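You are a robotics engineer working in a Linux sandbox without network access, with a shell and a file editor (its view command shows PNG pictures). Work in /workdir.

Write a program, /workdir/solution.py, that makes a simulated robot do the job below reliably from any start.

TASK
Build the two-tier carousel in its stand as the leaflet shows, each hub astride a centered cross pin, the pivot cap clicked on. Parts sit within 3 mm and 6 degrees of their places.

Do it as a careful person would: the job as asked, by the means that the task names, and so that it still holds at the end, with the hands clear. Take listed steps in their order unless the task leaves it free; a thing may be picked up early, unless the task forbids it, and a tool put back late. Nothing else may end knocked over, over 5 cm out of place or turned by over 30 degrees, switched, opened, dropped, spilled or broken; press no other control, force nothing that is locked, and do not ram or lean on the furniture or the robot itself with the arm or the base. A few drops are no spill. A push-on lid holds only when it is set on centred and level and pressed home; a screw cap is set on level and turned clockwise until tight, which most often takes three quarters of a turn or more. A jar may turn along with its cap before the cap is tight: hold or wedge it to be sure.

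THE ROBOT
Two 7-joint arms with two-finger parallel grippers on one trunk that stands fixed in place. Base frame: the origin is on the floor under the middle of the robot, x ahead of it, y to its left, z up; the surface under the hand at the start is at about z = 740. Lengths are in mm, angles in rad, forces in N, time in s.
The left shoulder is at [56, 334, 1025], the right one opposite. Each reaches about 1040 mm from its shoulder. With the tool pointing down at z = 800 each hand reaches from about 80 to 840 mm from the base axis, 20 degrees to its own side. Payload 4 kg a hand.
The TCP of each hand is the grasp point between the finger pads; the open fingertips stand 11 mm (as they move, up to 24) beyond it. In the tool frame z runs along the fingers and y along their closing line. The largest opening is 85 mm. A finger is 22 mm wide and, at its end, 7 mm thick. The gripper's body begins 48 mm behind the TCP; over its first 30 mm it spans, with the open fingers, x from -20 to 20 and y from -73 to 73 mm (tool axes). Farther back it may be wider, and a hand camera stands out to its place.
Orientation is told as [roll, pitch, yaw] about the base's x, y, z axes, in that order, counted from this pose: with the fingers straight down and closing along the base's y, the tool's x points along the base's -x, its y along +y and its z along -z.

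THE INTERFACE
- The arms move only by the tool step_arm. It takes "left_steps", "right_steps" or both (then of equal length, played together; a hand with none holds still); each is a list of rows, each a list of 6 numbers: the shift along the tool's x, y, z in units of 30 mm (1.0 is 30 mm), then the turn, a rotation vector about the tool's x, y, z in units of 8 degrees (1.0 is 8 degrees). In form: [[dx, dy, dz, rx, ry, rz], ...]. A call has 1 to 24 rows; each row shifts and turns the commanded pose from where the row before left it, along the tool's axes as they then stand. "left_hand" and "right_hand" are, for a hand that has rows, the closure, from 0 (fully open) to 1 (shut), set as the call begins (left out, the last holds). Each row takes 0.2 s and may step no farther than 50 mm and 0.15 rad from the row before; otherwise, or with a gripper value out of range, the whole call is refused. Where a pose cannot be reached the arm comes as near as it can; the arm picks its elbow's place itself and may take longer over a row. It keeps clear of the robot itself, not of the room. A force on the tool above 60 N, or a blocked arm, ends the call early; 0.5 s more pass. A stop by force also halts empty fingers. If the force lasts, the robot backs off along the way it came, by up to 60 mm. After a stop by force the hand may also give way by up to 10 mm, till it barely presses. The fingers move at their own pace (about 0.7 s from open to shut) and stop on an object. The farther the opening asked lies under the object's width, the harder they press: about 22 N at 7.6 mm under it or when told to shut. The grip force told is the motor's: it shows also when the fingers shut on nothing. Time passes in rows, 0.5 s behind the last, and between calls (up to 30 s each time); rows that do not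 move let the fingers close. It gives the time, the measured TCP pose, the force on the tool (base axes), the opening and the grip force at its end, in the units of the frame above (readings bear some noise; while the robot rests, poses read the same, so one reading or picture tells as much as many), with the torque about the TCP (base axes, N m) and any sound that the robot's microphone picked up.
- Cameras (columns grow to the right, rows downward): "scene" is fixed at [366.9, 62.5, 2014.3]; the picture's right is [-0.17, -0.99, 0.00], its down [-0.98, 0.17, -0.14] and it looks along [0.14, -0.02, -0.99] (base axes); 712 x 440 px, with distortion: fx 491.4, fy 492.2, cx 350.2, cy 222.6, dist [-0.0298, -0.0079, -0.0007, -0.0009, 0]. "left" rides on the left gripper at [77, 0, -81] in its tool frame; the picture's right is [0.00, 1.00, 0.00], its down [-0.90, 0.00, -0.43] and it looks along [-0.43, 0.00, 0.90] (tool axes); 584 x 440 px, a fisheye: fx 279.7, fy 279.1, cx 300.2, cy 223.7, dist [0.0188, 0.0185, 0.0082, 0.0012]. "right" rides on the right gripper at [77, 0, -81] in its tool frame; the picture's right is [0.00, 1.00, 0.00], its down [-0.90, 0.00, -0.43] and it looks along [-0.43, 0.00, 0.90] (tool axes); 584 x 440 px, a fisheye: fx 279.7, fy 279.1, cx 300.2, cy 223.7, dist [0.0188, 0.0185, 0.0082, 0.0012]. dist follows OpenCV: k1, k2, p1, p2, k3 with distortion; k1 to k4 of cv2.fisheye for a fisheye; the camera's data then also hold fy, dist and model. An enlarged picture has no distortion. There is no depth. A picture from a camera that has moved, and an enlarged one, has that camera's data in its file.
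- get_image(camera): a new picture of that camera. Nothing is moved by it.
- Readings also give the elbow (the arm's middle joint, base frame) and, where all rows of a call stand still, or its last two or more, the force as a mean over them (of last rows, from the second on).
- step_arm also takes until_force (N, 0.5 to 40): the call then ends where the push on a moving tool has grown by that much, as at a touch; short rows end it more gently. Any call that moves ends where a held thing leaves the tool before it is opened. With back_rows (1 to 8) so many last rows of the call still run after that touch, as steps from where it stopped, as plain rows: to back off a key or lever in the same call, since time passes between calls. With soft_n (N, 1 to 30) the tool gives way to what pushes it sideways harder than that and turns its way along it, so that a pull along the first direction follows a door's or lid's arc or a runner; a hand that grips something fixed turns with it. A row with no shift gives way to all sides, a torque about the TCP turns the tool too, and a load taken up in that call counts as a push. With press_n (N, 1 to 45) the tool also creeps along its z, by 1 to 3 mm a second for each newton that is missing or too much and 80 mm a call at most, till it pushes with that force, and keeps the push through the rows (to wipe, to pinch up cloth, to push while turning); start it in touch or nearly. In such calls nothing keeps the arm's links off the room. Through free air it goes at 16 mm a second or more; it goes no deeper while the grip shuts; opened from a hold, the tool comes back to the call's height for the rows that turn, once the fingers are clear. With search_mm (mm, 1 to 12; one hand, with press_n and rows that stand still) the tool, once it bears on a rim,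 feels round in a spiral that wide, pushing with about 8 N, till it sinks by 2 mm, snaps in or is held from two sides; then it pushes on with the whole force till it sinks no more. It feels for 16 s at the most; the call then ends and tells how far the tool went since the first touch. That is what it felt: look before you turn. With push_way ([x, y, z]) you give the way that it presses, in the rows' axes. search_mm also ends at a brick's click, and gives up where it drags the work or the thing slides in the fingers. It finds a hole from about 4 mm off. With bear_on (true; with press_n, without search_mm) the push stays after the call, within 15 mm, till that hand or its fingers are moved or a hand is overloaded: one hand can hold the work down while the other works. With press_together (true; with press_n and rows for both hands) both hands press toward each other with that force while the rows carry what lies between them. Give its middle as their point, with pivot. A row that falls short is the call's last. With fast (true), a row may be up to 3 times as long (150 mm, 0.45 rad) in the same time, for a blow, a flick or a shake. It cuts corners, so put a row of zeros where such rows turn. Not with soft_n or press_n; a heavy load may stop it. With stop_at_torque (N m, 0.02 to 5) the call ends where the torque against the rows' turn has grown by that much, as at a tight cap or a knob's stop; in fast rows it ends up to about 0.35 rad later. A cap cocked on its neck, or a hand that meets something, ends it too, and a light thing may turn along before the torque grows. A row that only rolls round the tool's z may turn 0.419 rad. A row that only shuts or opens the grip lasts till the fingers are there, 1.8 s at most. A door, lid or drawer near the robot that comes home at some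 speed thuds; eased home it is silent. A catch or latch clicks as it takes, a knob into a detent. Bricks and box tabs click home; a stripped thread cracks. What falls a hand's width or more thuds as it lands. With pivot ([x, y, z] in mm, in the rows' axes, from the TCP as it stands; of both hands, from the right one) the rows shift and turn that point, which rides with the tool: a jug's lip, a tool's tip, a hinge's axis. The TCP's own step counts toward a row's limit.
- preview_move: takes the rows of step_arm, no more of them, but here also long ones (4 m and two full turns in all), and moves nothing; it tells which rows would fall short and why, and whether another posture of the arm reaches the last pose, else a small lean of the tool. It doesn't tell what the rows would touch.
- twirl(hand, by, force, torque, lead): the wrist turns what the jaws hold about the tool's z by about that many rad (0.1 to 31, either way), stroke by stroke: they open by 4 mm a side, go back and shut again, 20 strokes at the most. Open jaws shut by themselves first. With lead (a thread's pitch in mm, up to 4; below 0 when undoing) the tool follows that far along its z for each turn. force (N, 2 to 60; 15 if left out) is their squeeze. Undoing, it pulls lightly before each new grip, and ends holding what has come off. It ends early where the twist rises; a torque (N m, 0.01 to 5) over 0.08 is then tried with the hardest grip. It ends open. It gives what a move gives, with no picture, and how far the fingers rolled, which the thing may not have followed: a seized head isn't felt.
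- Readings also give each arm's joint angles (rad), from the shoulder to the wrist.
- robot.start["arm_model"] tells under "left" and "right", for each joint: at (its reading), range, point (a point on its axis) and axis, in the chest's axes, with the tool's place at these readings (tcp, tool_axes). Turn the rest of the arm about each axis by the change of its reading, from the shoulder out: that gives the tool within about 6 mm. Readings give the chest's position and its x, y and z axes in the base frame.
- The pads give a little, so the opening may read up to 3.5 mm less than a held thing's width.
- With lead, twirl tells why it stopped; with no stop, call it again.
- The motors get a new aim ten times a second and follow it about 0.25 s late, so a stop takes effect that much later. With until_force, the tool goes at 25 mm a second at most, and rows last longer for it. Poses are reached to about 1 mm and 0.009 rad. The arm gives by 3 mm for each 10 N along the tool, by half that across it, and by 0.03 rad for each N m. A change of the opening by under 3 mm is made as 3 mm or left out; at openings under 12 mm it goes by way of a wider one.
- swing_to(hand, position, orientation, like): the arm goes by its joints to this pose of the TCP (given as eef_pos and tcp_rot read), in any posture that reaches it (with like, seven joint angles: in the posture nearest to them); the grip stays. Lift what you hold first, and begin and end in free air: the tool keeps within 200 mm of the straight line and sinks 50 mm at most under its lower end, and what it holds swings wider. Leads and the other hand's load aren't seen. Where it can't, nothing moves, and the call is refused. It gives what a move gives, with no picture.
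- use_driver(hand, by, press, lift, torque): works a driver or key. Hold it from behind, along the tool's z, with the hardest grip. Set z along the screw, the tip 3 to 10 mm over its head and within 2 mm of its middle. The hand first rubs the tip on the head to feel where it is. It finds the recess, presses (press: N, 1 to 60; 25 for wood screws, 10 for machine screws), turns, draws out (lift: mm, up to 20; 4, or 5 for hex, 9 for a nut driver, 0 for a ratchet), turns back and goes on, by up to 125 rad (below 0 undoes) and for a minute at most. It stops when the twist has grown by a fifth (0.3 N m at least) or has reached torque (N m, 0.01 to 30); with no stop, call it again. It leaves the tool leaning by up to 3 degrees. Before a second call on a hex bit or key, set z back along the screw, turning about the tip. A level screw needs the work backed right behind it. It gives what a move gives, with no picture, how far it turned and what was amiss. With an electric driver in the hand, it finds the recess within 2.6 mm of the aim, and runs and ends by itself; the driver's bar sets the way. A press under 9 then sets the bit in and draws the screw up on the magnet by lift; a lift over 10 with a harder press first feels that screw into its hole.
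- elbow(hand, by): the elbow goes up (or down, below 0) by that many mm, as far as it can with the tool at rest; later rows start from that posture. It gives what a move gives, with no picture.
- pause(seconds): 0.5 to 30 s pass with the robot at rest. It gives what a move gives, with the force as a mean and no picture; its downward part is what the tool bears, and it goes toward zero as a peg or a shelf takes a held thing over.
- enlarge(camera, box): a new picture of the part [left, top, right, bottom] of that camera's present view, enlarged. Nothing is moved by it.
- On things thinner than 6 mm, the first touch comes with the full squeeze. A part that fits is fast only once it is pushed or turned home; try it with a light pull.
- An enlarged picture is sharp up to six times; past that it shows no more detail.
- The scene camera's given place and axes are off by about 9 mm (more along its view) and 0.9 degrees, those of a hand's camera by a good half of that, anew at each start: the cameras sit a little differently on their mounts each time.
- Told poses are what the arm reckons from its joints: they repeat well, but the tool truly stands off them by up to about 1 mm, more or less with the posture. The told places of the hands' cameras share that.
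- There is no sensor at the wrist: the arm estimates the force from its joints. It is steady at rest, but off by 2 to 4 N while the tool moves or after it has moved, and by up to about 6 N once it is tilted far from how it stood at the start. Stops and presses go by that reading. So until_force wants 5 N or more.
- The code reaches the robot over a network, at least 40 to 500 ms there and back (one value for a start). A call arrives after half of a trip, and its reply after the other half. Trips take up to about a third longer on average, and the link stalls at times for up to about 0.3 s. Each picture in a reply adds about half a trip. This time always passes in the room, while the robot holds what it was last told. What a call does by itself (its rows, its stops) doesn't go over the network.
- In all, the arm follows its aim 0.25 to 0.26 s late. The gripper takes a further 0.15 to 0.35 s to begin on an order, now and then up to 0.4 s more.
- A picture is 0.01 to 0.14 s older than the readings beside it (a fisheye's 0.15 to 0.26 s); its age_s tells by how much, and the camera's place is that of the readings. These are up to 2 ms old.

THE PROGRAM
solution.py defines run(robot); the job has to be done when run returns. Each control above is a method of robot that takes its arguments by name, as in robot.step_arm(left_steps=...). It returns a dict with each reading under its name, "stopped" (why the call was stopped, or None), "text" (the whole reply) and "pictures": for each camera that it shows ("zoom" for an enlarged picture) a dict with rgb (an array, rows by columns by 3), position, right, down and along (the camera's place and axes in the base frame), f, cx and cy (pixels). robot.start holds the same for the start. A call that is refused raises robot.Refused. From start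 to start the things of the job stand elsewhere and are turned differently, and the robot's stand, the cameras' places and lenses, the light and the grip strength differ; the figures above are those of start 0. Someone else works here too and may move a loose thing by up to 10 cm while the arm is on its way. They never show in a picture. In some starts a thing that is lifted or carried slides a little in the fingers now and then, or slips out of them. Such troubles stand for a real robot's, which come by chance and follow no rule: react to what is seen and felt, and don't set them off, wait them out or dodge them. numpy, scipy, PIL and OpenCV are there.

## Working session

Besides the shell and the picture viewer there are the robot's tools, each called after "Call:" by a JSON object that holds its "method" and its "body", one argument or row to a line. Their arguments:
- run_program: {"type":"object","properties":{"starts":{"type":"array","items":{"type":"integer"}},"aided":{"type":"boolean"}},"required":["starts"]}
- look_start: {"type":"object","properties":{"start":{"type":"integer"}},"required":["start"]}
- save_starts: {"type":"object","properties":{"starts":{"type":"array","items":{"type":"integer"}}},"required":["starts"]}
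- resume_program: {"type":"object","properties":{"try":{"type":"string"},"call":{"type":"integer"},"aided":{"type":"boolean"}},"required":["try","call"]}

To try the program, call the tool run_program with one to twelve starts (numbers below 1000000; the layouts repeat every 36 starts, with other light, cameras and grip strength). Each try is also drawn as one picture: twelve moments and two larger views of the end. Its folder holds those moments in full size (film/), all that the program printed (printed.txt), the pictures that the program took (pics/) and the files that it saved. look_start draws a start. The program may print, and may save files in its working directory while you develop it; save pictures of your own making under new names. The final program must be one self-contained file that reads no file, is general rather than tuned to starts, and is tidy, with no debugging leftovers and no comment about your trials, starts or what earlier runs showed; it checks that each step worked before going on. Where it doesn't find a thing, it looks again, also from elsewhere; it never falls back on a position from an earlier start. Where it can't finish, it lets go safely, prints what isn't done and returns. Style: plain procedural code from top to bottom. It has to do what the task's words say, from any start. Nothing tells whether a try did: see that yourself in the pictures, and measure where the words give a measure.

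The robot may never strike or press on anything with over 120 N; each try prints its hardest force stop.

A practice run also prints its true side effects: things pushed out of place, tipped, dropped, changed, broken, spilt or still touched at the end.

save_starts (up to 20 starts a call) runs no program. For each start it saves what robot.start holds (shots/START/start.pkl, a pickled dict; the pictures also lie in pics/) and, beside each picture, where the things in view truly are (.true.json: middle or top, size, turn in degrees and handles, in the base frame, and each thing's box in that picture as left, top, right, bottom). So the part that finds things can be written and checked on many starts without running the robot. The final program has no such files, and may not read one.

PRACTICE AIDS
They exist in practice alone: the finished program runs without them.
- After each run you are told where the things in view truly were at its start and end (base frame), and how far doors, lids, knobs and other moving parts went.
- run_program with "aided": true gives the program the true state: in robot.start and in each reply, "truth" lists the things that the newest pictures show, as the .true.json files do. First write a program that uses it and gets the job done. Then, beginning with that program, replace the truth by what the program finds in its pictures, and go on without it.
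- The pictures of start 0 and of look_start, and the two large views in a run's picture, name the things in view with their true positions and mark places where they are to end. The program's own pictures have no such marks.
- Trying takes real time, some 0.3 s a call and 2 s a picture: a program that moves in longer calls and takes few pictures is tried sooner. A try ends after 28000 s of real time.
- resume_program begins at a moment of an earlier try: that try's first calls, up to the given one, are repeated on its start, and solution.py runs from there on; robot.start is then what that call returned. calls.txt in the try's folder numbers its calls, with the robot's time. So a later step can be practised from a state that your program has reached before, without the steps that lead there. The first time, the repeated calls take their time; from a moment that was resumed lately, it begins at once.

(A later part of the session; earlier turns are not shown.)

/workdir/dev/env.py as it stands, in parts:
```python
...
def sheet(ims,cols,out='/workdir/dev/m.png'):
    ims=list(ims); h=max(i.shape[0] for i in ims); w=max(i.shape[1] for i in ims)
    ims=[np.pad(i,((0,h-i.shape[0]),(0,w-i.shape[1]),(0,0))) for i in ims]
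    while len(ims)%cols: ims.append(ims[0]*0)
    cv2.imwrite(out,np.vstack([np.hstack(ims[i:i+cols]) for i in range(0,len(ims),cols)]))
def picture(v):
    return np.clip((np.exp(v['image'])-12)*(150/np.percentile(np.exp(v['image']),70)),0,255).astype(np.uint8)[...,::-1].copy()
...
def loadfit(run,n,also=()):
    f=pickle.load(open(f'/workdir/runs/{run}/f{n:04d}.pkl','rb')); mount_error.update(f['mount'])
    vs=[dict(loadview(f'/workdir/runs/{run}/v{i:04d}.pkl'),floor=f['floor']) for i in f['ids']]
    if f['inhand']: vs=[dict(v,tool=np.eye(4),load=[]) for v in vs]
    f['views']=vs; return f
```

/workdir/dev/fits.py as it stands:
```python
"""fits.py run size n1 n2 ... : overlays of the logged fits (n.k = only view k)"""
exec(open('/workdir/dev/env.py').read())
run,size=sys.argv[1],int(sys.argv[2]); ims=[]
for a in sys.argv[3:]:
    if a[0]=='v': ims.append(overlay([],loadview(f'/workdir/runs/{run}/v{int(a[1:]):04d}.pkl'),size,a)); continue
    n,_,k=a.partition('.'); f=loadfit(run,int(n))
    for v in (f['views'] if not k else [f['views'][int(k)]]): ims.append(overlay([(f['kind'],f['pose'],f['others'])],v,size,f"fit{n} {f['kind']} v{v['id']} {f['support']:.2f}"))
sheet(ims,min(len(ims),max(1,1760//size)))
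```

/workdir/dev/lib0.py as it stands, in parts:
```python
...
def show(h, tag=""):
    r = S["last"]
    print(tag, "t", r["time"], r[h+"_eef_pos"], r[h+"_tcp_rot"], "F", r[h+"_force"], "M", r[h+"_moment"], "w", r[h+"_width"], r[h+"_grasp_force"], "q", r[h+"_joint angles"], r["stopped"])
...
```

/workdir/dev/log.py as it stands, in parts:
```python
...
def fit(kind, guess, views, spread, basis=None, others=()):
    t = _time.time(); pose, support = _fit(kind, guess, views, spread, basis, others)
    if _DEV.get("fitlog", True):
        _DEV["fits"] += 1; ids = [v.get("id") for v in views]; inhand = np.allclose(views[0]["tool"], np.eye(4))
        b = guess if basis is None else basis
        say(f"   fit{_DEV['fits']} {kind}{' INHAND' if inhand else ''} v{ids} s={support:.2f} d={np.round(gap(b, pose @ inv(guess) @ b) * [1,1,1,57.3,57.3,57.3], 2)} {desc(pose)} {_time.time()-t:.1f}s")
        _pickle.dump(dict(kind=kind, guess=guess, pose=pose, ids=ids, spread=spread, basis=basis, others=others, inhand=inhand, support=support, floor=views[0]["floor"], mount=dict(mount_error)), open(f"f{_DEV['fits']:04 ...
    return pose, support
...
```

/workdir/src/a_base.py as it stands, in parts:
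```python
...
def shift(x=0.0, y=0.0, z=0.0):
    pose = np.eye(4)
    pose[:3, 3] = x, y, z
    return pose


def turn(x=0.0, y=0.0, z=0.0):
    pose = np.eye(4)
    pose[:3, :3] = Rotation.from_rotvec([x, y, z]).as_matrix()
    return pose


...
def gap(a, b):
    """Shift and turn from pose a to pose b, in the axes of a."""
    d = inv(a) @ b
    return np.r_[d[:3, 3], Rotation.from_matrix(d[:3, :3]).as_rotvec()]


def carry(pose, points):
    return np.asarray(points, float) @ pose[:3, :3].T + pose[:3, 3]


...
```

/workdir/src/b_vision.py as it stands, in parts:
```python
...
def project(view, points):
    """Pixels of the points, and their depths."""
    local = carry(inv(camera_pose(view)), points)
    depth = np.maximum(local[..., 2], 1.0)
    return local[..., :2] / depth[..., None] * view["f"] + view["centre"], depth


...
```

```bash
cd /workdir; cat > dev/show.sh <<'EOF'
#!/bin/bash
# show.sh RUN FROM [TO]: log lines without joints/moments
sed -n "/$2/,/${3:-NEVER}/p" /workdir/runs/$1/log.txt | sed -E 's/ q\[[^]]*\]//; s/ M\[[^]]*\]//; s/ [0-9.]+s$//; s/\{.until_force.: /uf/; s/ +/ /g; s/\{.(right|left)_hand.: ([0-9.]{1,4})[0-9]*\}/g\2/' | grep -v " pause " | cut -c1-190
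EOF
chmod +x dev/show.sh; dev/show.sh 012_start0 "survey took" | head -12; echo; dev/show.sh 012_start2 "===== pole"
```

```text
survey took 160 mount {'right': array([-0.09, 3.77, -0.78, -0.32, -0.08, -0.5 ]), 'left': array([ -3.92, 3.72, -13.02, 0.05, -0.05, -0.02])}
 tray 1 [480.6 442.06 741.02] rpy [ -0.04 -0.03 149.3 ]
 tray 2 [ 479.65 -359.4 738.78] rpy [ 0.34 0.16 109.97]
 socket [529.56 45.3 795.83] rpy [ 0.01 -0.01 164.13]
 pole [ 841.01 -352.99 781.43] rpy [ 90.02 0. -175.08]
 partition 1 [764.49 486.06 771.03] rpy [ 0. 0.01 -0.06]
 partition 2 [765.59 450.1 771.03] rpy [ 0.01 0. -0.05]
 partition 3 [763.73 414.2 771. ] rpy [0.02 0.01 0.16]
 partition 4 [764.44 378.2 770.94] rpy [-0.02 0.01 -0.32]
 partition 5 [764.42 342.51 771. ] rpy [-0.01 -0. -0.03]
 partition 6 [765.16 306.44 771. ] rpy [-0. -0.01 -0.02]
 partition 7 [765.55 270.29 771.02] rpy [ 0. -0. 0.12]

===== pole
 #86 t145 step_ r n1 g0.54 p[635.0, -419.0, 1040.0] F[0.0, 0.1, -1.9] w38.7 
 #87 t152 swing r n0 p[671.2, -377.6, 849.1] F[-3.3, -0.7, -1.3] w38.7 
 #88 t153 step_ r n2 p[700.1, -379.7, 848.2] F[-3.4, -2.7, 1.0] w38.7 
 #91 t156 step_ r n3 p[641.4, -374.6, 849.8] F[-2.5, -2.3, 1.0] w38.7 
 fit1 pole v[90, 93] s=0.49 d=[ 0. -0.31 -0.12 0.27 0.63 -0.13] [ 681.76 -258.23 781.04] rpy [90.24 0.66 -5.25]
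 #94 t158 step_ r n2 p[670.8, -377.2, 838.0] F[-3.3, -2.0, -0.2] w38.7 
 #95 t161 step_ r n9 uf8} p[671.4, -377.4, 796.1] F[-3.5, -3.1, -0.8] w38.7 
 #96 t161 step_ r n1 p[671.6, -377.5, 793.3] F[-2.6, -2.0, 0.6] w38.7 
 fit2 pole v[98] s=0.59 d=[-0.26 -0.22 0.06 0.01 -0.01 0.12] [ 681.47 -258.44 781.11] rpy [90.25 0.65 -5.13]
 #99 t164 step_ r n1 g0.89 p[671.5, -377.5, 793.4] F[-3.6, -2.1, 0.4] w18.9 
 #100 t166 step_ r n7 uf15} p[671.3, -377.6, 818.7] F[-3.7, -2.6, -1.9] w18.9 
 #101 t168 step_ r n4 p[671.5, -377.6, 873.8] F[-2.3, -2.3, -0.2] w18.9 
SNAPSHOT pole_held call 101
 #102 t172 swing r n0 p[448.9, -121.2, 995.1] F[0.3, 3.2, -3.4] w18.9 
 #103 t175 swing r n0 p[355.4, -87.3, 981.8] F[-1.9, 2.8, -3.3] w18.9 
 #104 t176 step_ r n2 p[375.2, -65.2, 981.6] F[-2.0, 1.8, -3.0] w18.9 
 #107 t178 step_ r n3 p[335.9, -110.0, 981.2] F[-2.3, 3.3, -4.2] w18.9 
 fit3 pole INHAND v[106, 109] s=0.55 d=[ 0.18 -0.09 0.08 -0.02 0.09 0.13] [75.77 0.12 93.5 ] rpy [-134.94 0.02 90.13]
 fit4 socket v[106, 109] s=0.54 d=[ 0.17 0.15 -0.43 0.01 0.06 -0.04] [364.86 -95.37 795.56] rpy [ 0. 0.05 139.31]
 #110 t181 step_ r n2 p[355.4, -87.8, 971.5] F[-2.1, 1.8, -4.1] w18.9 
 #111 t182 step_ r n1 p[355.3, -87.1, 962.0] F[-1.5, 3.4, -2.5] w18.9 
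 #113 t184 step_ r n1 p[355.4, -87.2, 961.8] F[-1.4, 3.4, -2.6] w18.9 
 #115 t187 step_ r n7 uf7} p[355.8, -87.5, 958.5] F[-1.0, 4.0, -0.2] w18.9 stopped in row 6 (right hand): the force on the tool changed by as much as was asked; the commanded pose now lies o
 text: right joints allow a turn about the tool's z of: [4.189, -2.443] | stopped in row 6 (right hand): the force on the tool changed by as much as was asked; the commanded pose now lies on
 fit5 pole INHAND v[117] s=0.52 d=[ 0.47 -0.02 0.49 0.11 -0.03 -0.07] [76.2 -0.14 94.02] rpy [-134.97 -0.09 90.06]
 fit6 socket v[117] s=0.74 d=[ 0.26 -0.01 -0.05 -0. 0. 0.03] [364.67 -95.19 795.5 ] rpy [ 0. 0.06 139.34]
 #118 t190 step_ r n3 p[355.5, -87.3, 966.6] F[-2.3, 1.6, -3.4] w18.9 
 fit7 pole INHAND v[120] s=0.53 d=[-0.31 0.04 0.05 0.03 0.25 0.02] [76.24 -0.11 93.74] rpy [-134.72 -0.11 90.08]
 fit8 socket v[120] s=0.70 d=[ 0.05 -0.07 -0.05 -0. 0. 0. ] [364.69 -95.11 795.46] rpy [ -0. 0.06 139.34]
 #121 t192 step_ r n1 p[354.8, -86.4, 962.0] F[-2.0, 2.0, -1.8] w18.9 
 #123 t194 step_ r n1 p[354.0, -85.7, 961.8] F[-2.4, 1.6, -2.3] w18.9 
 #125 t196 step_ r n1 p[355.0, -86.7, 962.7] F[-1.8, 1.8, -2.6] w18.9 
 #127 t198 step_ r n1 p[355.2, -85.0, 962.1] F[-1.9, 2.5, -1.8] w18.9 
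 #129 t200 step_ r n1 p[355.0, -86.9, 962.6] F[-2.5, 2.4, -3.9] w18.9 
 #130 t202 step_ r n8 uf7} p[354.8, -85.6, 958.3] F[-2.0, 1.9, -1.2] w18.9 stopped in row 7 (right hand): the force on the tool changed by as much as was asked; the commanded pose now lies o
 text: right joints allow a turn about the tool's z of: [4.189, -2.443] | stopped in row 7 (right hand): the force on the tool changed by as much as was asked; the commanded pose now lies on
 fit9 pole INHAND v[132] s=0.54 d=[-0. 0.05 -0.05 0.09 -0.12 -0.08] [76.07 -0.29 93.84] rpy [-134.84 -0.2 90. ]
 fit10 socket v[132] s=0.74 d=[-0. -0.1 -0.01 -0. 0. -0.05] [364.75 -95.03 795.45] rpy [ -0. 0.06 139.29]
 #133 t205 step_ r n3 p[354.8, -86.3, 966.3] F[-2.5, 2.4, -4.5] w18.9 
 fit11 pole INHAND v[135] s=0.51 d=[-0.11 0.08 0.02 0.03 0.12 -0.04] [76.13 -0.3 93.7 ] rpy [-134.71 -0.23 89.96]
 fit12 socket v[135] s=0.71 d=[-0.12 0.27 0.04 -0. 0. 0.06] [364.67 -95.31 795.48] rpy [ -0. 0.06 139.34]
 #136 t207 step_ r n1 p[355.4, -87.0, 962.1] F[-1.1, 2.6, -3.4] w18.9 
 #138 t210 step_ r n7 uf7} p[355.5, -87.4, 958.5] F[-1.1, 2.4, 0.5] w18.9 stopped in row 6 (right hand): the force on the tool changed by as much as was asked; the commanded pose now lies on
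 text: right joints allow a turn about the tool's z of: [4.189, -2.443] | stopped in row 6 (right hand): the force on the tool changed by as much as was asked; the commanded pose now lies on
 fit13 pole INHAND v[140] s=0.55 d=[ 0.44 -0.09 0.24 0.15 -0.22 -0.09] [76.27 -0.72 94.23] rpy [-134.93 -0.38 89.87]
 fit14 socket v[140] s=0.75 d=[-0.13 0. 0.02 -0. 0. -0. ] [364.77 -95.4 795.5 ] rpy [ -0. 0.06 139.34]
 #141 t213 step_ r n2 p[354.9, -86.4, 966.1] F[-1.8, 3.0, -4.4] w18.9 
 fit15 pole INHAND v[143] s=0.52 d=[-0.37 0.02 -0.1 0.03 0.31 -0. ] [76.33 -0.74 93.72] rpy [-134.62 -0.41 89.87]
 fit16 socket v[143] s=0.71 d=[ 0.32 -0.2 -0.05 -0. 0. 0.01] [364.66 -95.04 795.45] rpy [ -0. 0.07 139.35]
 #144 t215 step_ r n1 p[353.3, -86.3, 962.5] F[-3.3, 1.9, -4.6] w18.9 
 #146 t217 step_ r n1 p[354.2, -87.3, 961.7] F[-3.8, 3.2, -4.0] w18.9 
 #148 t219 step_ r n1 p[353.3, -88.0, 961.5] F[-4.4, 3.4, -4.6] w18.9 
 #150 t221 step_ r n1 p[353.6, -88.1, 961.8] F[-3.9, 3.0, -5.0] w18.9 
 #152 t223 step_ r n1 p[353.6, -88.1, 961.9] F[-4.1, 3.2, -5.0] w18.9 
 #153 t225 step_ r n7 uf7} p[353.8, -86.9, 958.3] F[-2.8, 2.2, -2.3] w18.9 stopped in row 7 (right hand): the force on the tool changed by as much as was asked; the commanded pose now lies o
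 text: right joints allow a turn about the tool's z of: [4.189, -2.443] | stopped in row 7 (right hand): the force on the tool changed by as much as was asked; the commanded pose now lies on
 fit17 pole INHAND v[155] s=0.53 d=[-0.01 0.04 -0.22 0.04 -0.23 -0.02] [76. -0.78 93.8 ] rpy [-134.85 -0.44 89.85]
 fit18 socket v[155] s=0.76 d=[ 0.02 -0.03 0. -0. 0. 0.01] [364.67 -95.01 795.45] rpy [ -0. 0.07 139.36]
 #156 t228 step_ r n3 p[353.7, -87.3, 966.1] F[-4.2, 2.6, -3.0] w18.9 
 fit19 pole INHAND v[158] s=0.52 d=[-0.1 0.04 -0.26 0.01 0.09 0. ] [76.03 -0.76 93.42] rpy [-134.75 -0.45 89.85]
 fit20 socket v[158] s=0.70 d=[-0.08 0.03 -0. -0. 0. -0.01] [364.71 -95.09 795.45] rpy [ -0. 0.07 139.35]
 #159 t230 step_ r n1 p[353.5, -86.0, 961.4] F[-3.0, 2.3, -3.1] w18.9 
 #161 t232 step_ r n1 p[353.6, -86.5, 961.7] F[-2.7, 2.4, -4.0] w18.9 
 #163 t234 step_ r n1 p[354.3, -86.0, 961.3] F[-1.4, 3.2, -2.7] w18.9 
 #165 t236 step_ r n1 p[354.4, -86.1, 961.8] F[-1.2, 2.8, -2.5] w18.9 
 #167 t238 step_ r n1 p[354.4, -86.1, 961.8] F[-1.2, 2.9, -2.5] w18.9 
 #168 t240 step_ r n7 uf7} p[354.1, -86.7, 958.6] F[-2.4, 3.1, -0.4] w18.9 stopped in row 7 (right hand): the force on the tool changed by as much as was asked; the commanded pose now lies o
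 text: right joints allow a turn about the tool's z of: [4.189, -2.443] | stopped in row 7 (right hand): the force on the tool changed by as much as was asked; the commanded pose now lies on
 fit21 pole INHAND v[170] s=0.53 d=[ 0.03 0.05 0.06 0.02 -0.26 -0.04] [75.7 -0.79 93.83] rpy [-135.02 -0.48 89.81]
 fit22 socket v[170] s=0.76 d=[-0.31 0.11 0.06 -0. 0. 0.05] [364.88 -95.37 795.5 ] rpy [ -0. 0.07 139.4 ]
 #171 t243 step_ r n3 p[354.2, -86.9, 966.8] F[-3.3, 1.2, -4.1] w18.9 
 fit23 pole INHAND v[173] s=0.52 d=[ 0.05 0. 0.02 0. -0. 0.02] [75.74 -0.76 93.85] rpy [-135.02 -0.48 89.83]
 fit24 socket v[173] s=0.72 d=[ 0.01 0.02 0.02 -0. 0. -0.07] [364.85 -95.38 795.52] rpy [ -0.01 0.07 139.32]
 #174 t245 step_ r n1 p[355.2, -87.4, 962.0] F[-3.0, 0.3, -3.8] w18.9 
 #176 t247 step_ r n1 p[356.2, -88.4, 962.3] F[-3.5, 2.3, -4.6] w18.9 
 #178 t249 step_ r n1 p[356.1, -88.3, 962.3] F[-3.5, 2.3, -4.7] w18.9 
 #180 t251 step_ r n1 p[356.3, -87.7, 961.6] F[-2.3, 1.5, -4.5] w18.9 
 #182 t253 step_ r n1 p[356.3, -87.6, 961.8] F[-2.4, 1.6, -4.7] w18.9 
 #183 t255 step_ r n7 uf7} p[355.9, -88.0, 958.4] F[-3.3, 1.9, -2.7] w18.9 stopped in row 6 (right hand): the force on the tool changed by as much as was asked; the commanded pose now lies o
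 text: right joints allow a turn about the tool's z of: [4.189, -2.443] | stopped in row 6 (right hand): the force on the tool changed by as much as was asked; the commanded pose now lies on
 fit25 pole INHAND v[185] s=0.54 d=[ 0.23 -0.04 -0.17 0. 0.14 0.05] [76.16 -0.74 93.5 ] rpy [-134.88 -0.48 89.88]
 fit26 socket v[185] s=0.76 d=[ 0.3 -0.16 -0.05 -0. 0. -0. ] [364.73 -95.06 795.47] rpy [ -0.01 0.07 139.32]
 #186 t258 step_ r n2 p[355.7, -88.0, 966.4] F[-2.2, 3.1, -3.6] w18.9 
 fit27 pole INHAND v[188] s=0.54 d=[-0.16 -0.04 0.09 -0.03 0.16 0.09] [76.22 -0.62 93.38] rpy [-134.72 -0.45 89.96]
 fit28 socket v[188] s=0.71 d=[ 0.06 0.05 0. -0. 0. 0.04] [364.65 -95.06 795.47] rpy [ -0.01 0.07 139.36]
TROUBLE the pole does not go in
SNAPSHOT trouble call 188
```

```bash
cd /workdir && python3 dev/fits.py 012_start2 580 1 3 v117 v188; grep "text:" runs/012_start2/log.txt | head -1
```

```text
     text: right joints allow a turn about the tool's z of: [4.189, -2.443] | stopped in row 6 (right hand): the force on the tool changed by as much as was asked; the commanded pose now lies on the row's line, as far along as the tool got
```

View /workdir/dev/m.png

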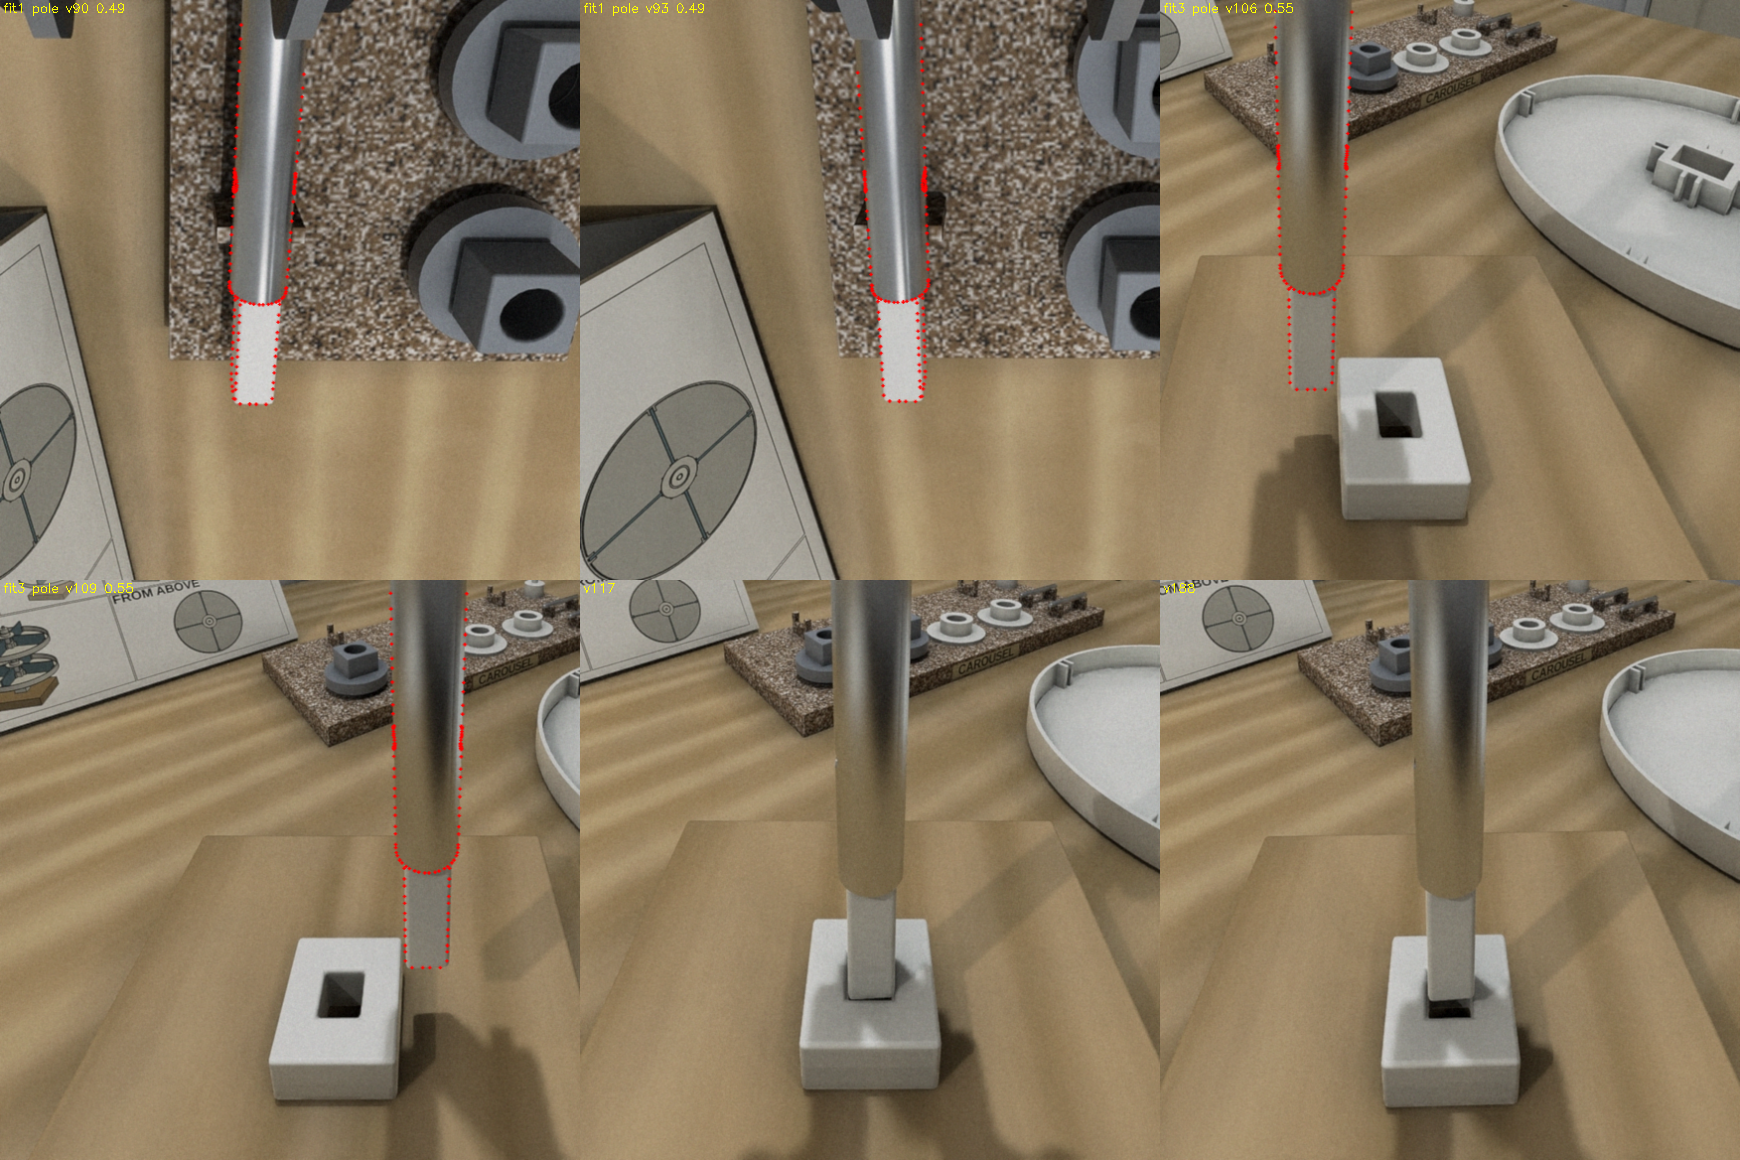

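```bash
cd /workdir && cat > /tmp/a.py <<'EOF'
exec(open('/workdir/dev/env.py').read())
for run,fs in (('012_start2',(1,2,3,5,7,9,11,27)),('011_start2',(1,2,3)),('011_start0',(1,2,3)),('011_start8',(1,2,3)),('011_start11',(1,2,3))):
  for n in fs:
    f=loadfit(run,n); out=[]
    for r in (-6,-3,0,3,6):
        g=f['pose']@turn(z=math.radians(r))
        p,s=fit('pole',g,f['views'],[0.5,0.5,0.5,0.005,0.005,0.08],g@shift(z=60))
        out.append('%.1f/%.2f'%(math.degrees(gap(f['pose'],p)[5]),s))
    print(run,n,f['inhand'],out)
f=loadfit('012_start2',3)
ims=[]
for v in f['views']+loadfit('012_start2',7)['views']+loadfit('011_start0',3)['views'][:1]:
    pose=f['pose'] if len(ims)<6 else loadfit('011_start0',3)['pose']
    for z in (-35,39):
        c=project(v,carry(pose,(0,0,z)))[0].astype(int); im=picture(v)[max(c[1]-50,0):c[1]+50,c[0]-50:c[0]+50][::-1,::-1]
        ims.append(cv2.resize(im,None,fx=4,fy=4,interpolation=cv2.INTER_CUBIC))
sheet(ims,4)
EOF
python3 /tmp/a.py
```

```text
012_start2 1 False ['-1.5/0.49', '-0.9/0.49', '-0.3/0.49', '0.1/0.49', '0.6/0.49']
012_start2 2 False ['-5.9/0.53', '-0.8/0.59', '0.2/0.59', '1.2/0.59', '5.1/0.55']
012_start2 3 True ['-2.4/0.58', '-2.4/0.55', '-1.8/0.56', '-0.9/0.55', '7.4/0.57']
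012_start2 5 True ['-3.1/0.55', '-3.3/0.53', '3.7/0.56', '5.2/0.55', '6.2/0.55']
012_start2 7 True ['-2.9/0.55', '-3.6/0.53', '2.5/0.53', '5.6/0.53', '6.4/0.53']
012_start2 9 True ['-2.7/0.51', '-1.9/0.55', '2.0/0.56', '5.5/0.54', '6.5/0.54']
012_start2 11 True ['-4.1/0.50', '1.2/0.52', '3.2/0.53', '5.7/0.53', '6.4/0.54']
012_start2 27 True ['-2.8/0.54', '-3.2/0.54', '-1.8/0.55', '5.0/0.55', '6.3/0.53']
011_start2 1 False ['-1.3/0.50', '-0.7/0.50', '-0.3/0.50', '0.1/0.50', '0.5/0.51']
011_start2 2 False ['-5.6/0.52', '-0.9/0.58', '0.3/0.58', '1.2/0.58', '5.6/0.53']
011_start2 3 True ['-6.5/0.56', '-3.7/0.59', '2.6/0.56', '2.1/0.57', '6.7/0.54']
011_start0 1 False ['-1.8/0.49', '-1.2/0.50', '-0.9/0.50', '5.0/0.49', '3.8/0.49']
011_start0 2 False ['-1.1/0.53', '1.7/0.55', '2.2/0.55', '2.7/0.56', '3.3/0.55']
011_start0 3 True ['-2.2/0.65', '-1.9/0.64', '-1.7/0.64', '3.8/0.66', '4.1/0.66']
011_start8 1 False ['-1.3/0.54', '-0.9/0.54', '-0.4/0.55', '0.3/0.55', '1.1/0.54']
011_start8 2 False ['-3.8/0.47', '-3.2/0.47', '0.9/0.51', '1.9/0.52', '3.0/0.52']
011_start8 3 True ['-5.5/0.54', '-5.0/0.55', '2.1/0.61', '2.9/0.61', '3.7/0.60']
011_start11 1 False ['-1.8/0.58', '-1.2/0.58', '0.1/0.57', '2.5/0.56', '2.8/0.56']
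011_start11 2 False ['-1.9/0.51', '-1.2/0.52', '-0.1/0.53', '2.0/0.52', '3.1/0.52']
011_start11 3 True ['0.5/0.71', '0.8/0.71', '1.0/0.71', '1.2/0.71', '1.3/0.71']
```

View /workdir/dev/m.png

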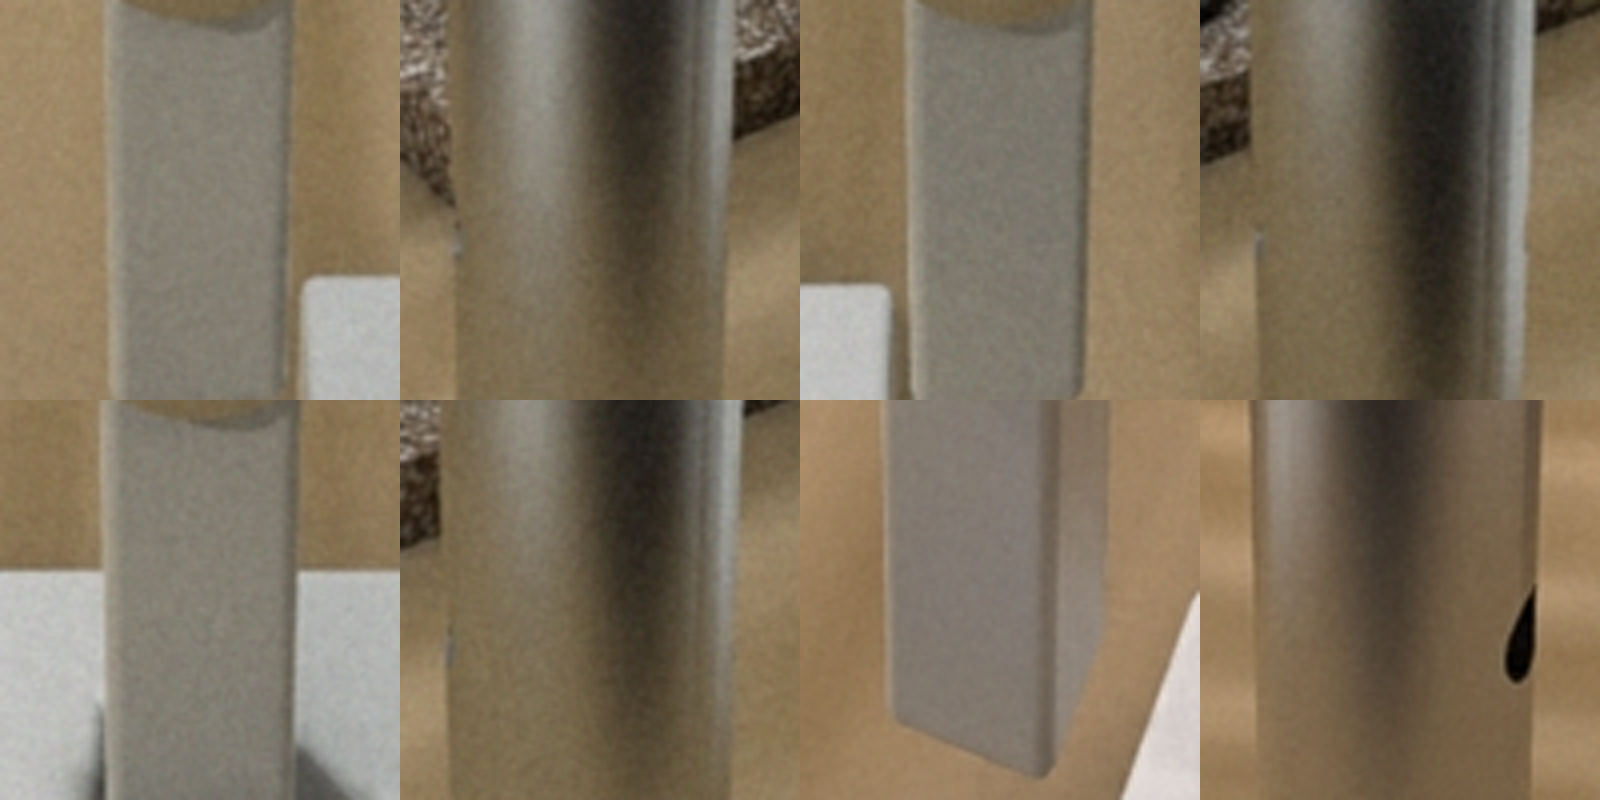

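```bash
cd /workdir && sed -i 's/| grep -v " pause "/| sed -E "s\/ stopped in row ([0-9]+) .*as much as was asked.*\/ TOUCH\\1\/" | grep -v -e " pause " -e "text: .*joints allow a turn[^|]*|  *stopped in row.*" -e "text: .*TOUCH"/' dev/show.sh; dev/show.sh 012_start11 "SNAPSHOT pin1_held" "===== hub"; tail -3 runs/012_start11/log.txt | cut -c1-250
```

```text
SNAPSHOT pin1_held call 148
 #149 t251 swing r n0 p[543.1, -250.4, 912.9] F[1.6, -0.8, -0.5] w5.9 
 #150 t257 swing r n0 p[456.6, -89.6, 851.0] F[-1.0, 1.0, -1.9] w5.9 
 #151 t258 step_ r n2 p[429.6, -79.5, 862.0] F[0.3, 2.4, -2.8] w5.9 
 #154 t261 step_ r n3 p[483.5, -97.9, 841.0] F[-1.9, 0.8, 0.3] w5.9 
 fit13 pin INHAND v[153, 156] s=0.53 d=[-0.01 0.16 0.2 0.03 -0.06 0.06] [-0.07 0.15 23.17] rpy [-48.06 -0.03 90.06]
 fit14 pole v[153, 156] s=0.44 d=[ 0.03 -0.45 -0.19 0.14 -0. -0. ] [477.15 -11.52 796.37] rpy [-0.05 -0.08 71.47]
 #157 t264 step_ r n2 p[460.7, -79.8, 851.7] F[0.4, 0.9, -0.4] w5.9 
 #158 t265 step_ r n1 p[463.1, -70.6, 851.4] F[0.0, 0.4, -1.5] w5.9 
 #160 t267 step_ r n1 p[464.1, -71.1, 851.5] F[-0.4, 0.8, -1.7] w5.9 
 #162 t269 step_ r n1 p[464.0, -71.1, 851.5] F[-0.4, 0.9, -1.6] w5.9 
 #164 t272 step_ r n1 p[462.6, -71.1, 851.7] F[-0.7, 1.0, -2.1] w5.9 
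 #166 t274 step_ r n1 p[463.7, -70.3, 850.8] F[-1.3, 1.0, -1.4] w5.9 
 #167 t276 step_ r n7 uf7} p[466.0, -63.8, 851.5] F[-0.7, 1.5, -2.2] w5.9 
 fit15 pin INHAND v[169] s=0.50 d=[-0.06 0.04 -0.04 0.01 0.03 0.02] [-0.13 0.19 23.13] rpy [-48.02 -0.04 90.09]
 fit16 pole v[169] s=0.58 d=[-0.07 0.04 -0.04 0.04 -0. 0. ] [477.09 -11.57 796.33] rpy [-0.01 -0.08 71.47]
 #170 t279 step_ r n2 uf10} p[469.3, -54.9, 851.6] F[-0.9, 0.2, -1.6] w5.9 
 #171 t280 step_ r n5 uf7} p[471.0, -49.2, 851.1] F[-2.5, 1.2, -2.9] w5.9 
 fit17 pin INHAND v[173] s=0.53 d=[ 0.07 -0.02 0.02 -0.01 -0.05 -0.01] [-0.07 0.18 23.15] rpy [-48.08 -0.03 90.08]
 fit18 pole v[173] s=0.52 d=[0.15 0.09 0.08 0.03 0.01 0. ] [477.06 -11.4 796.4 ] rpy [ 0.02 -0.08 71.47]
 #174 t284 step_ r n1 g0.74 p[471.1, -49.4, 851.3] F[-2.2, 1.0, -2.6] w21.8 
 fit19 pin v[176] s=0.55 d=[ 0.13 -0.87 -0.68 -1.3 0.19 0. ] [469.69 -33.3 834.42] rpy [ 88.68 -19.9 161.68]
 #177 t287 step_ r n3 p[464.1, -70.7, 850.8] F[0.2, 2.8, -1.8] w21.8 
 #179 t289 step_ r n1 g1.0 p[463.9, -70.6, 850.7] F[0.2, 2.9, -1.8] w5.9 
 #180 t292 step_ r n12 uf8} p[468.5, -56.2, 851.4] F[-0.6, 2.9, -2.2] w5.9 TOUCH11
 fit20 pin INHAND v[182] s=0.73 d=[ 0.21 -0.03 0.05 0. -0. -0.01] [-15.76 0.3 37.93] rpy [-49.26 -0.05 89.82]
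 fit21 pole v[182] s=0.27 d=[ 0.09 -0.14 0.06 0.06 0.01 0. ] [477.22 -11.36 796.46] rpy [ 0.08 -0.07 71.47]
 #183 t296 step_ r n5 uf8} p[470.1, -53.4, 851.2] F[-0.1, 1.3, -1.0] w5.9 TOUCH5
 fit22 pin INHAND v[185] s=0.76 d=[ 0.03 -0.01 -0.01 0. 0. -0. ] [-15.73 0.29 37.92] rpy [-49.25 -0.05 89.82]
 fit23 pole v[185] s=0.12 d=[-0.06 0.22 -0.03 -0.02 -0.01 -0.01] [476.83 -11.39 796.37] rpy [ 0. -0.08 71.47]
 #186 t299 step_ r n3 uf8} p[471.1, -48.7, 851.4] F[-1.2, 0.8, -1.1] w5.9 
 fit24 pin INHAND v[188] s=0.72 d=[ 0.01 -0.01 -0.07 0. -0.01 -0. ] [-15.72 0.28 37.85] rpy [-49.26 -0.05 89.82]
 fit25 pole v[188] s=0.14 d=[-0.04 -0.09 -0.03 0.02 -0.01 -0.01] [477.13 -11.46 796.37] rpy [ 0.04 -0.08 71.46]
 #189 t302 step_ r n1 g0.74 p[471.0, -48.8, 851.4] F[-1.5, 0.8, -1.3] w21.8 
 #190 t303 step_ r n2 p[472.8, -84.9, 885.8] F[-1.7, 2.3, -1.9] w21.8 
 #191 t304 step_ r n2 p[445.8, -75.1, 896.3] F[0.2, 3.4, -1.5] w21.8 
 #194 t307 step_ r n3 p[499.8, -93.4, 875.6] F[-0.5, 2.1, -1.8] w21.8 
 fit26 pole v[193, 196] s=0.31 d=[ 1.58 -0.27 0.78 0.08 0.21 -0. ] [477.82 -10. 797.18] rpy [ 0.1 0.13 71.47]
 fit27 pin v[193, 196] s=0.53 d=[-0.12 -0.43 -0.99 -0.13 -0.31 0. ] [477.26 -11.13 835.2 ] rpy [ 89.01 -19.8 161.26]
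RESULT pin 1 [-0.11 -1.01 -1.34 -1.18 -0.15 -0.36]
SNAPSHOT pin1 call 196
===== hub 1
  #211 t330 step_ r n7 {'until_force': 15} p[705.5, -206.5, 826.8] F[-2.5, 0.9, -1.5] M[-0.1, -0.21, -0.4] w30.0 q[-0.16  1.1  -0.08  1.   -0.71  1.23 -1.16]  
  #212 t332 step_ r n4  p[705.8, -207.2, 882.3] F[1.1, 1.5, -3.9] M[-0.06, 0.05, -0.05] w30.0 q[-0.16  1.03 -0.07  0.97 -0.7   1.31 -1.23]  
SNAPSHOT hub1_held call 212
```

```bash
cd /workdir && grep RESULT runs/012_start8/log.txt; dev/show.sh 012_start8 "SNAPSHOT hub1_held" | head -90
```

```text
RESULT pole [-0.01 -0.59  0.45  0.27  0.18  0.23]
RESULT pin 1 [ 0.24  0.18  0.99 -0.62 -0.16  0.24]
RESULT hub 1 [ 0.1  -0.53 -0.48  0.2  -0.27 -0.14]
SNAPSHOT hub1_held call 217
 #218 t334 swing l n0 p[318.5, -192.9, 1152.2] F[1.6, -1.4, -1.8] w30.0 
 #219 t335 swing l n0 p[332.9, -153.4, 1139.6] F[-0.4, -2.2, -0.7] w30.0 
 #220 t336 step_ l n2 p[362.8, -151.5, 1138.6] F[-1.5, 0.3, -1.3] w30.0 
 #223 t339 step_ l n3 p[302.4, -156.2, 1139.4] F[-0.2, -0.6, -2.3] w30.0 
 fit28 hub INHAND v[222, 225] s=0.54 d=[-0.33 -0.12 1.13 0.1 0.63 -0.06] [22.61 -0.19 36.74] rpy [-137.37 -0.1 89.94]
 fit29 pole v[222, 225] s=0.50 d=[ 0.05 0.04 -0.33 -0.21 0.06 0. ] [ 333.07 -160.1 795.74] rpy [-0.08 0.11 5.01]
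 #226 t342 step_ l n2 p[332.9, -151.2, 1129.7] F[-1.8, -1.3, -2.2] w30.0 
 #227 t343 step_ l n1 p[333.1, -151.1, 1119.4] F[-2.6, -1.4, -0.3] w30.0 
 #229 t345 step_ l n1 p[332.9, -151.3, 1119.8] F[-2.3, -1.4, -0.3] w30.0 
 #231 t347 step_ l n1 p[332.7, -152.4, 1119.7] F[-1.4, -0.9, -1.1] w30.0 
 #233 t349 step_ l n1 p[334.0, -151.3, 1119.6] F[-1.5, -2.1, -2.2] w30.0 
 #235 t351 step_ l n1 p[333.0, -151.4, 1119.4] F[-1.2, -1.4, -1.5] w30.0 
 #236 t353 step_ l n7 uf7} p[333.0, -151.6, 1112.1] F[-0.1, -0.2, -0.1] w30.0 
 fit30 hub INHAND v[238] s=0.57 d=[ 0.08 0.04 -0.19 0.03 0.25 0. ] [22.79 -0.16 36.45] rpy [-137.12 -0.13 89.94]
 fit31 pole v[238] s=0.79 d=[ 0.09 -0.05 -0. 0.04 0.04 -0. ] [ 333.17 -160.14 795.74] rpy [-0.04 0.15 5.01]
 #239 t360 step_ l n24 uf10} p[333.3, -151.3, 993.7] F[-0.6, -0.9, 0.3] w30.0 
 #240 t365 step_ l n21 uf10} p[333.3, -151.1, 890.1] F[0.2, -3.7, 1.3] w30.0 
 fit32 hub INHAND v[242] s=0.65 d=[-0.05 0.02 0.1 -0.03 -0.22 -0.01] [22.66 -0.13 36.63] rpy [-137.34 -0.11 89.94]
 fit33 pole v[242] s=0.64 d=[ 0.7 0.07 -0.02 0. 0.08 -0.01] [ 333.86 -160. 795.71] rpy [-0.04 0.23 5. ]
 #243 t368 step_ l n1 p[333.3, -151.0, 889.5] F[0.2, -3.8, 1.4] w30.0 
 #244 t369 step_ l n1 p[333.5, -150.9, 884.2] F[-0.1, -3.6, 1.6] w30.0 
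 #246 t371 step_ l n1 p[333.4, -151.0, 881.8] F[0.1, -3.3, 1.3] w30.0 
 #248 t373 step_ l n1 p[333.4, -151.2, 881.8] F[-0.7, -1.5, 0.5] w30.0 
 #250 t375 step_ l n1 p[333.7, -151.2, 882.6] F[-0.7, -0.9, 0.8] w30.0 
 #252 t377 step_ l n1 p[333.3, -152.4, 882.2] F[-0.5, -1.1, -0.2] w30.0 
 #253 t379 step_ l n7 uf7} p[333.5, -151.5, 874.0] F[-0.6, -1.3, -0.8] w30.0 
 fit34 hub INHAND v[255] s=0.63 d=[ 0.25 0.05 -0.8 -0.03 -0.1 0.04] [22.87 -0.05 35.87] rpy [-137.43 -0.08 89.98]
 fit35 pole v[255] s=0.73 d=[ 0.19 0.03 -0.01 0. -0.03 0. ] [ 334.05 -159.96 795.7 ] rpy [-0.04 0.2 5. ]
 #256 t382 step_ l n1 uf7} p[333.1, -152.6, 873.1] F[-1.7, -0.3, 1.2] w30.0 
 fit36 hub INHAND v[258] s=0.65 d=[-0.07 -0.02 0.2 -0.01 -0.36 0.02] [22.65 -0.05 36.21] rpy [-137.8 -0.07 90. ]
 fit37 pole v[258] s=0.70 d=[-0.26 0.09 -0.02 -0. -0.07 -0. ] [ 333.78 -159.89 795.68] rpy [-0.04 0.13 5. ]
 #259 t385 step_ l n1 g0.41 p[333.2, -152.5, 873.2] F[-1.8, -0.1, 1.1] w49.9 
 #260 t386 step_ l n2 p[330.8, -118.6, 910.4] F[-1.5, -0.5, -0.5] w49.9 
 #261 t387 step_ l n2 p[360.8, -116.3, 909.7] F[-0.7, -1.0, -0.7] w49.9 
 #264 t390 step_ l n3 p[301.1, -121.5, 910.4] F[-0.5, -1.3, -0.7] w49.9 
 fit38 pole v[263, 266] s=0.68 d=[ 0.31 0.21 0.27 -0.01 -0.03 0. ] [ 334.07 -159.65 795.94] rpy [-0.05 0.1 5. ]
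 fit39 hub v[263, 266] s=0.58 d=[ 0.19 -0.06 -0.02 0.59 -0.19 0.04] [ 334.28 -160.13 831.46] rpy [ 0.15 -0.17 4.85]
RESULT hub 1 [ 0.1 -0.53 -0.48 0.2 -0.27 -0.14]
SNAPSHOT hub1 call 266
===== tray 1
 #267 t394 step_ l n1 g0.04 p[300.8, -121.7, 910.5] F[-0.1, -0.9, -0.1] w81.9 
 #268 t398 swing l n0 p[279.1, 102.5, 875.2] F[-0.9, -1.9, 0.9] w81.9 
 #269 t401 swing l n0 p[347.0, 201.2, 821.6] F[-2.3, -3.2, 1.5] w81.9 
 #270 t402 step_ l n2 p[353.2, 171.8, 821.1] F[-2.7, -0.7, 0.5] w81.9 
 #273 t405 step_ l n3 p[342.1, 231.2, 820.8] F[-1.4, -3.2, 0.9] w81.9 
 fit40 tray v[272, 275] s=0.41 d=[ 0.05 0.19 1.07 0.04 -0.32 -0.05] [342.6 200.28 741.44] rpy [ -0.06 0.23 -169.58]
 #276 t408 step_ l n2 p[347.6, 201.3, 811.8] F[-3.0, 0.2, 0.0] w81.9 
 #277 t410 step_ l n9 uf8} p[347.1, 201.2, 769.7] F[-1.8, -1.1, 0.8] w81.9 
 #278 t411 step_ l n1 p[347.4, 201.2, 767.3] F[-1.8, -1.3, 0.8] w81.9 
 fit41 tray v[280] s=0.47 d=[ 0.48 0.11 -0.62 0.05 -0.05 0.04] [343.09 200.4 740.82] rpy [ -0.11 0.28 -169.54]
 #281 t414 step_ l n1 g0.39 p[347.1, 201.2, 767.3] F[-2.0, -1.2, 0.6] w62.0 
 #282 t416 step_ l n7 uf15} p[347.4, 201.3, 792.6] F[-3.2, -1.5, -3.5] w62.0 
 #283 t418 step_ l n4 p[347.4, 201.3, 847.6] F[-1.9, -3.2, -3.2] w62.0 
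SNAPSHOT tray1_held call 283
 #284 t424 swing l n0 p[328.6, 198.3, 1135.1] F[-1.3, -2.1, -5.1] w62.0 
 #285 t428 swing l n0 p[330.3, -160.0, 1123.5] F[-0.9, -0.4, -7.2] w62.0 
 #286 t429 step_ l n2 p[327.5, -130.3, 1124.0] F[-1.4, -1.1, -6.1] w62.0 
 #289 t432 step_ l n3 p[333.5, -190.1, 1123.1] F[-0.5, 0.7, -6.1] w62.0 
 fit42 tray INHAND v[288, 291] s=0.42 d=[ 1.04 0.09 -1.91 0.1 0.37 0.12] [15.71 0.1 20.48] rpy [ 179.87 -42.37 -179.79]
 #292 t434 step_ l n2 p[332.3, -160.2, 1112.4] F[0.7, -0.8, -5.5] w62.0 
 #293 t435 step_ l n1 p[332.8, -160.6, 1102.4] F[1.1, -0.2, -3.4] w62.0 
 #295 t437 step_ l n1 p[332.7, -160.4, 1102.8] F[1.0, -0.2, -3.2] w62.0 
 #297 t439 step_ l n1 p[332.0, -160.2, 1102.9] F[1.6, -0.1, -3.3] w62.0 
 #299 t443 step_ l n7 uf7} p[332.4, -159.4, 1095.7] F[-0.6, -0.3, -5.4] w62.0 
 fit43 tray INHAND v[301] s=0.46 d=[-0.53 0. 0.26 -0.02 0.06 -0.07] [15.19 0.09 20.72] rpy [ 179.89 -42.43 -179.88]
 #302 t450 step_ l n24 uf10} p[331.0, -159.6, 977.4] F[0.5, -0.2, -4.8] w62.0 
 #303 t453 step_ l n15 uf10} p[329.9, -160.3, 902.8] F[-0.4, -2.1, -5.0] w62.0 
 #304 t455 step_ l n2 p[328.3, -160.9, 903.1] F[0.2, -1.9, -7.2] w62.0 
 #307 t458 step_ l n4 p[329.4, -159.9, 903.0] F[-0.2, -1.0, -5.9] w62.0 
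 fit44 tray INHAND v[306, 309] s=0.37 d=[-0.03 -0.03 0.19 0.06 0.43 -0.05] [15.26 0.02 20.8 ] rpy [ 179.81 -42.86 -179.87]
 fit45 pole v[306, 309] s=0.70 d=[-0.09 -0.19 -0. 0.09 -0.04 0. ] [ 334. -159.85 795.94] rpy [0.03 0.05 5. ]
 #310 t460 step_ l n2 p[328.6, -160.2, 901.7] F[1.6, -0.2, -4.7] w62.0 
 #311 t461 step_ l n1 p[328.9, -160.3, 896.9] F[0.5, -1.2, -3.8] w62.0 
 #313 t463 step_ l n1 p[331.6, -161.1, 895.4] F[-0.6, -0.2, -3.5] w62.0 
 #315 t466 step_ l n7 uf7} p[331.2, -161.0, 895.4] F[-0.5, -0.5, -3.2] w62.0 TOUCH6
 fit46 tray INHAND v[317] s=0.49 d=[ 0.26 0. -0.18 -0.02 0.05 0.04] [15.54 0.04 20.61] rpy [ 179.84 -42.9 -179.86]
 #318 t469 step_ l n3 p[331.8, -161.3, 902.9] F[-1.3, -1.7, -7.0] w62.0 
 fit47 tray INHAND v[320] s=0.44 d=[ 0.14 0.01 -0.08 0.15 -0.14 -0.11] [15.65 -0.02 20.56] rpy [ 179.64 -42.76 -179.83]
 #321 t472 step_ l n1 p[331.8, -160.4, 895.3] F[-0.6, -0.2, -4.3] w62.0 
 #323 t474 step_ l n1 p[332.1, -160.4, 895.4] F[-0.5, -0.1, -4.8] w62.0 
 #325 t476 step_ l n1 p[332.1, -160.4, 895.6] F[-0.6, -0.4, -4.8] w62.0 
 #327 t478 step_ l n1 p[331.1, -161.5, 896.1] F[-0.1, 0.0, -5.3] w62.0 
 #329 t480 step_ l n1 p[331.2, -161.4, 896.0] F[0.0, 0.2, -5.5] w62.0 
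 #330 t482 step_ l n7 uf7} p[331.3, -160.8, 895.2] F[0.2, -0.4, -4.4] w62.0 TOUCH5
 fit48 tray INHAND v[332] s=0.49 d=[-0.03 -0. 0.04 -0.07 0.1 0.09] [15.64 0.02 20.57] rpy [ 179.74 -42.87 -179.81]
 #333 t485 step_ l n2 p[331.9, -160.7, 903.3] F[-0.2, -1.2, -6.6] w62.0 
 fit49 tray INHAND v[335] s=0.46 d=[-0.15 -0.02 0.02 0.09 -0.07 -0.09] [15.47 -0.05 20.61] rpy [ 179.61 -42.8 -179.82]
 #336 t487 step_ l n1 p[333.2, -161.0, 895.5] F[1.1, -0.4, -4.3] w62.0 
 #338 t489 step_ l n1 p[332.7, -160.7, 895.5] F[0.5, -0.2, -4.8] w62.0 
```

```bash
cd /workdir && python3 dev/fits.py 012_start8 860 40.0 41 42.0 44.0
```

```text
(no output)
```

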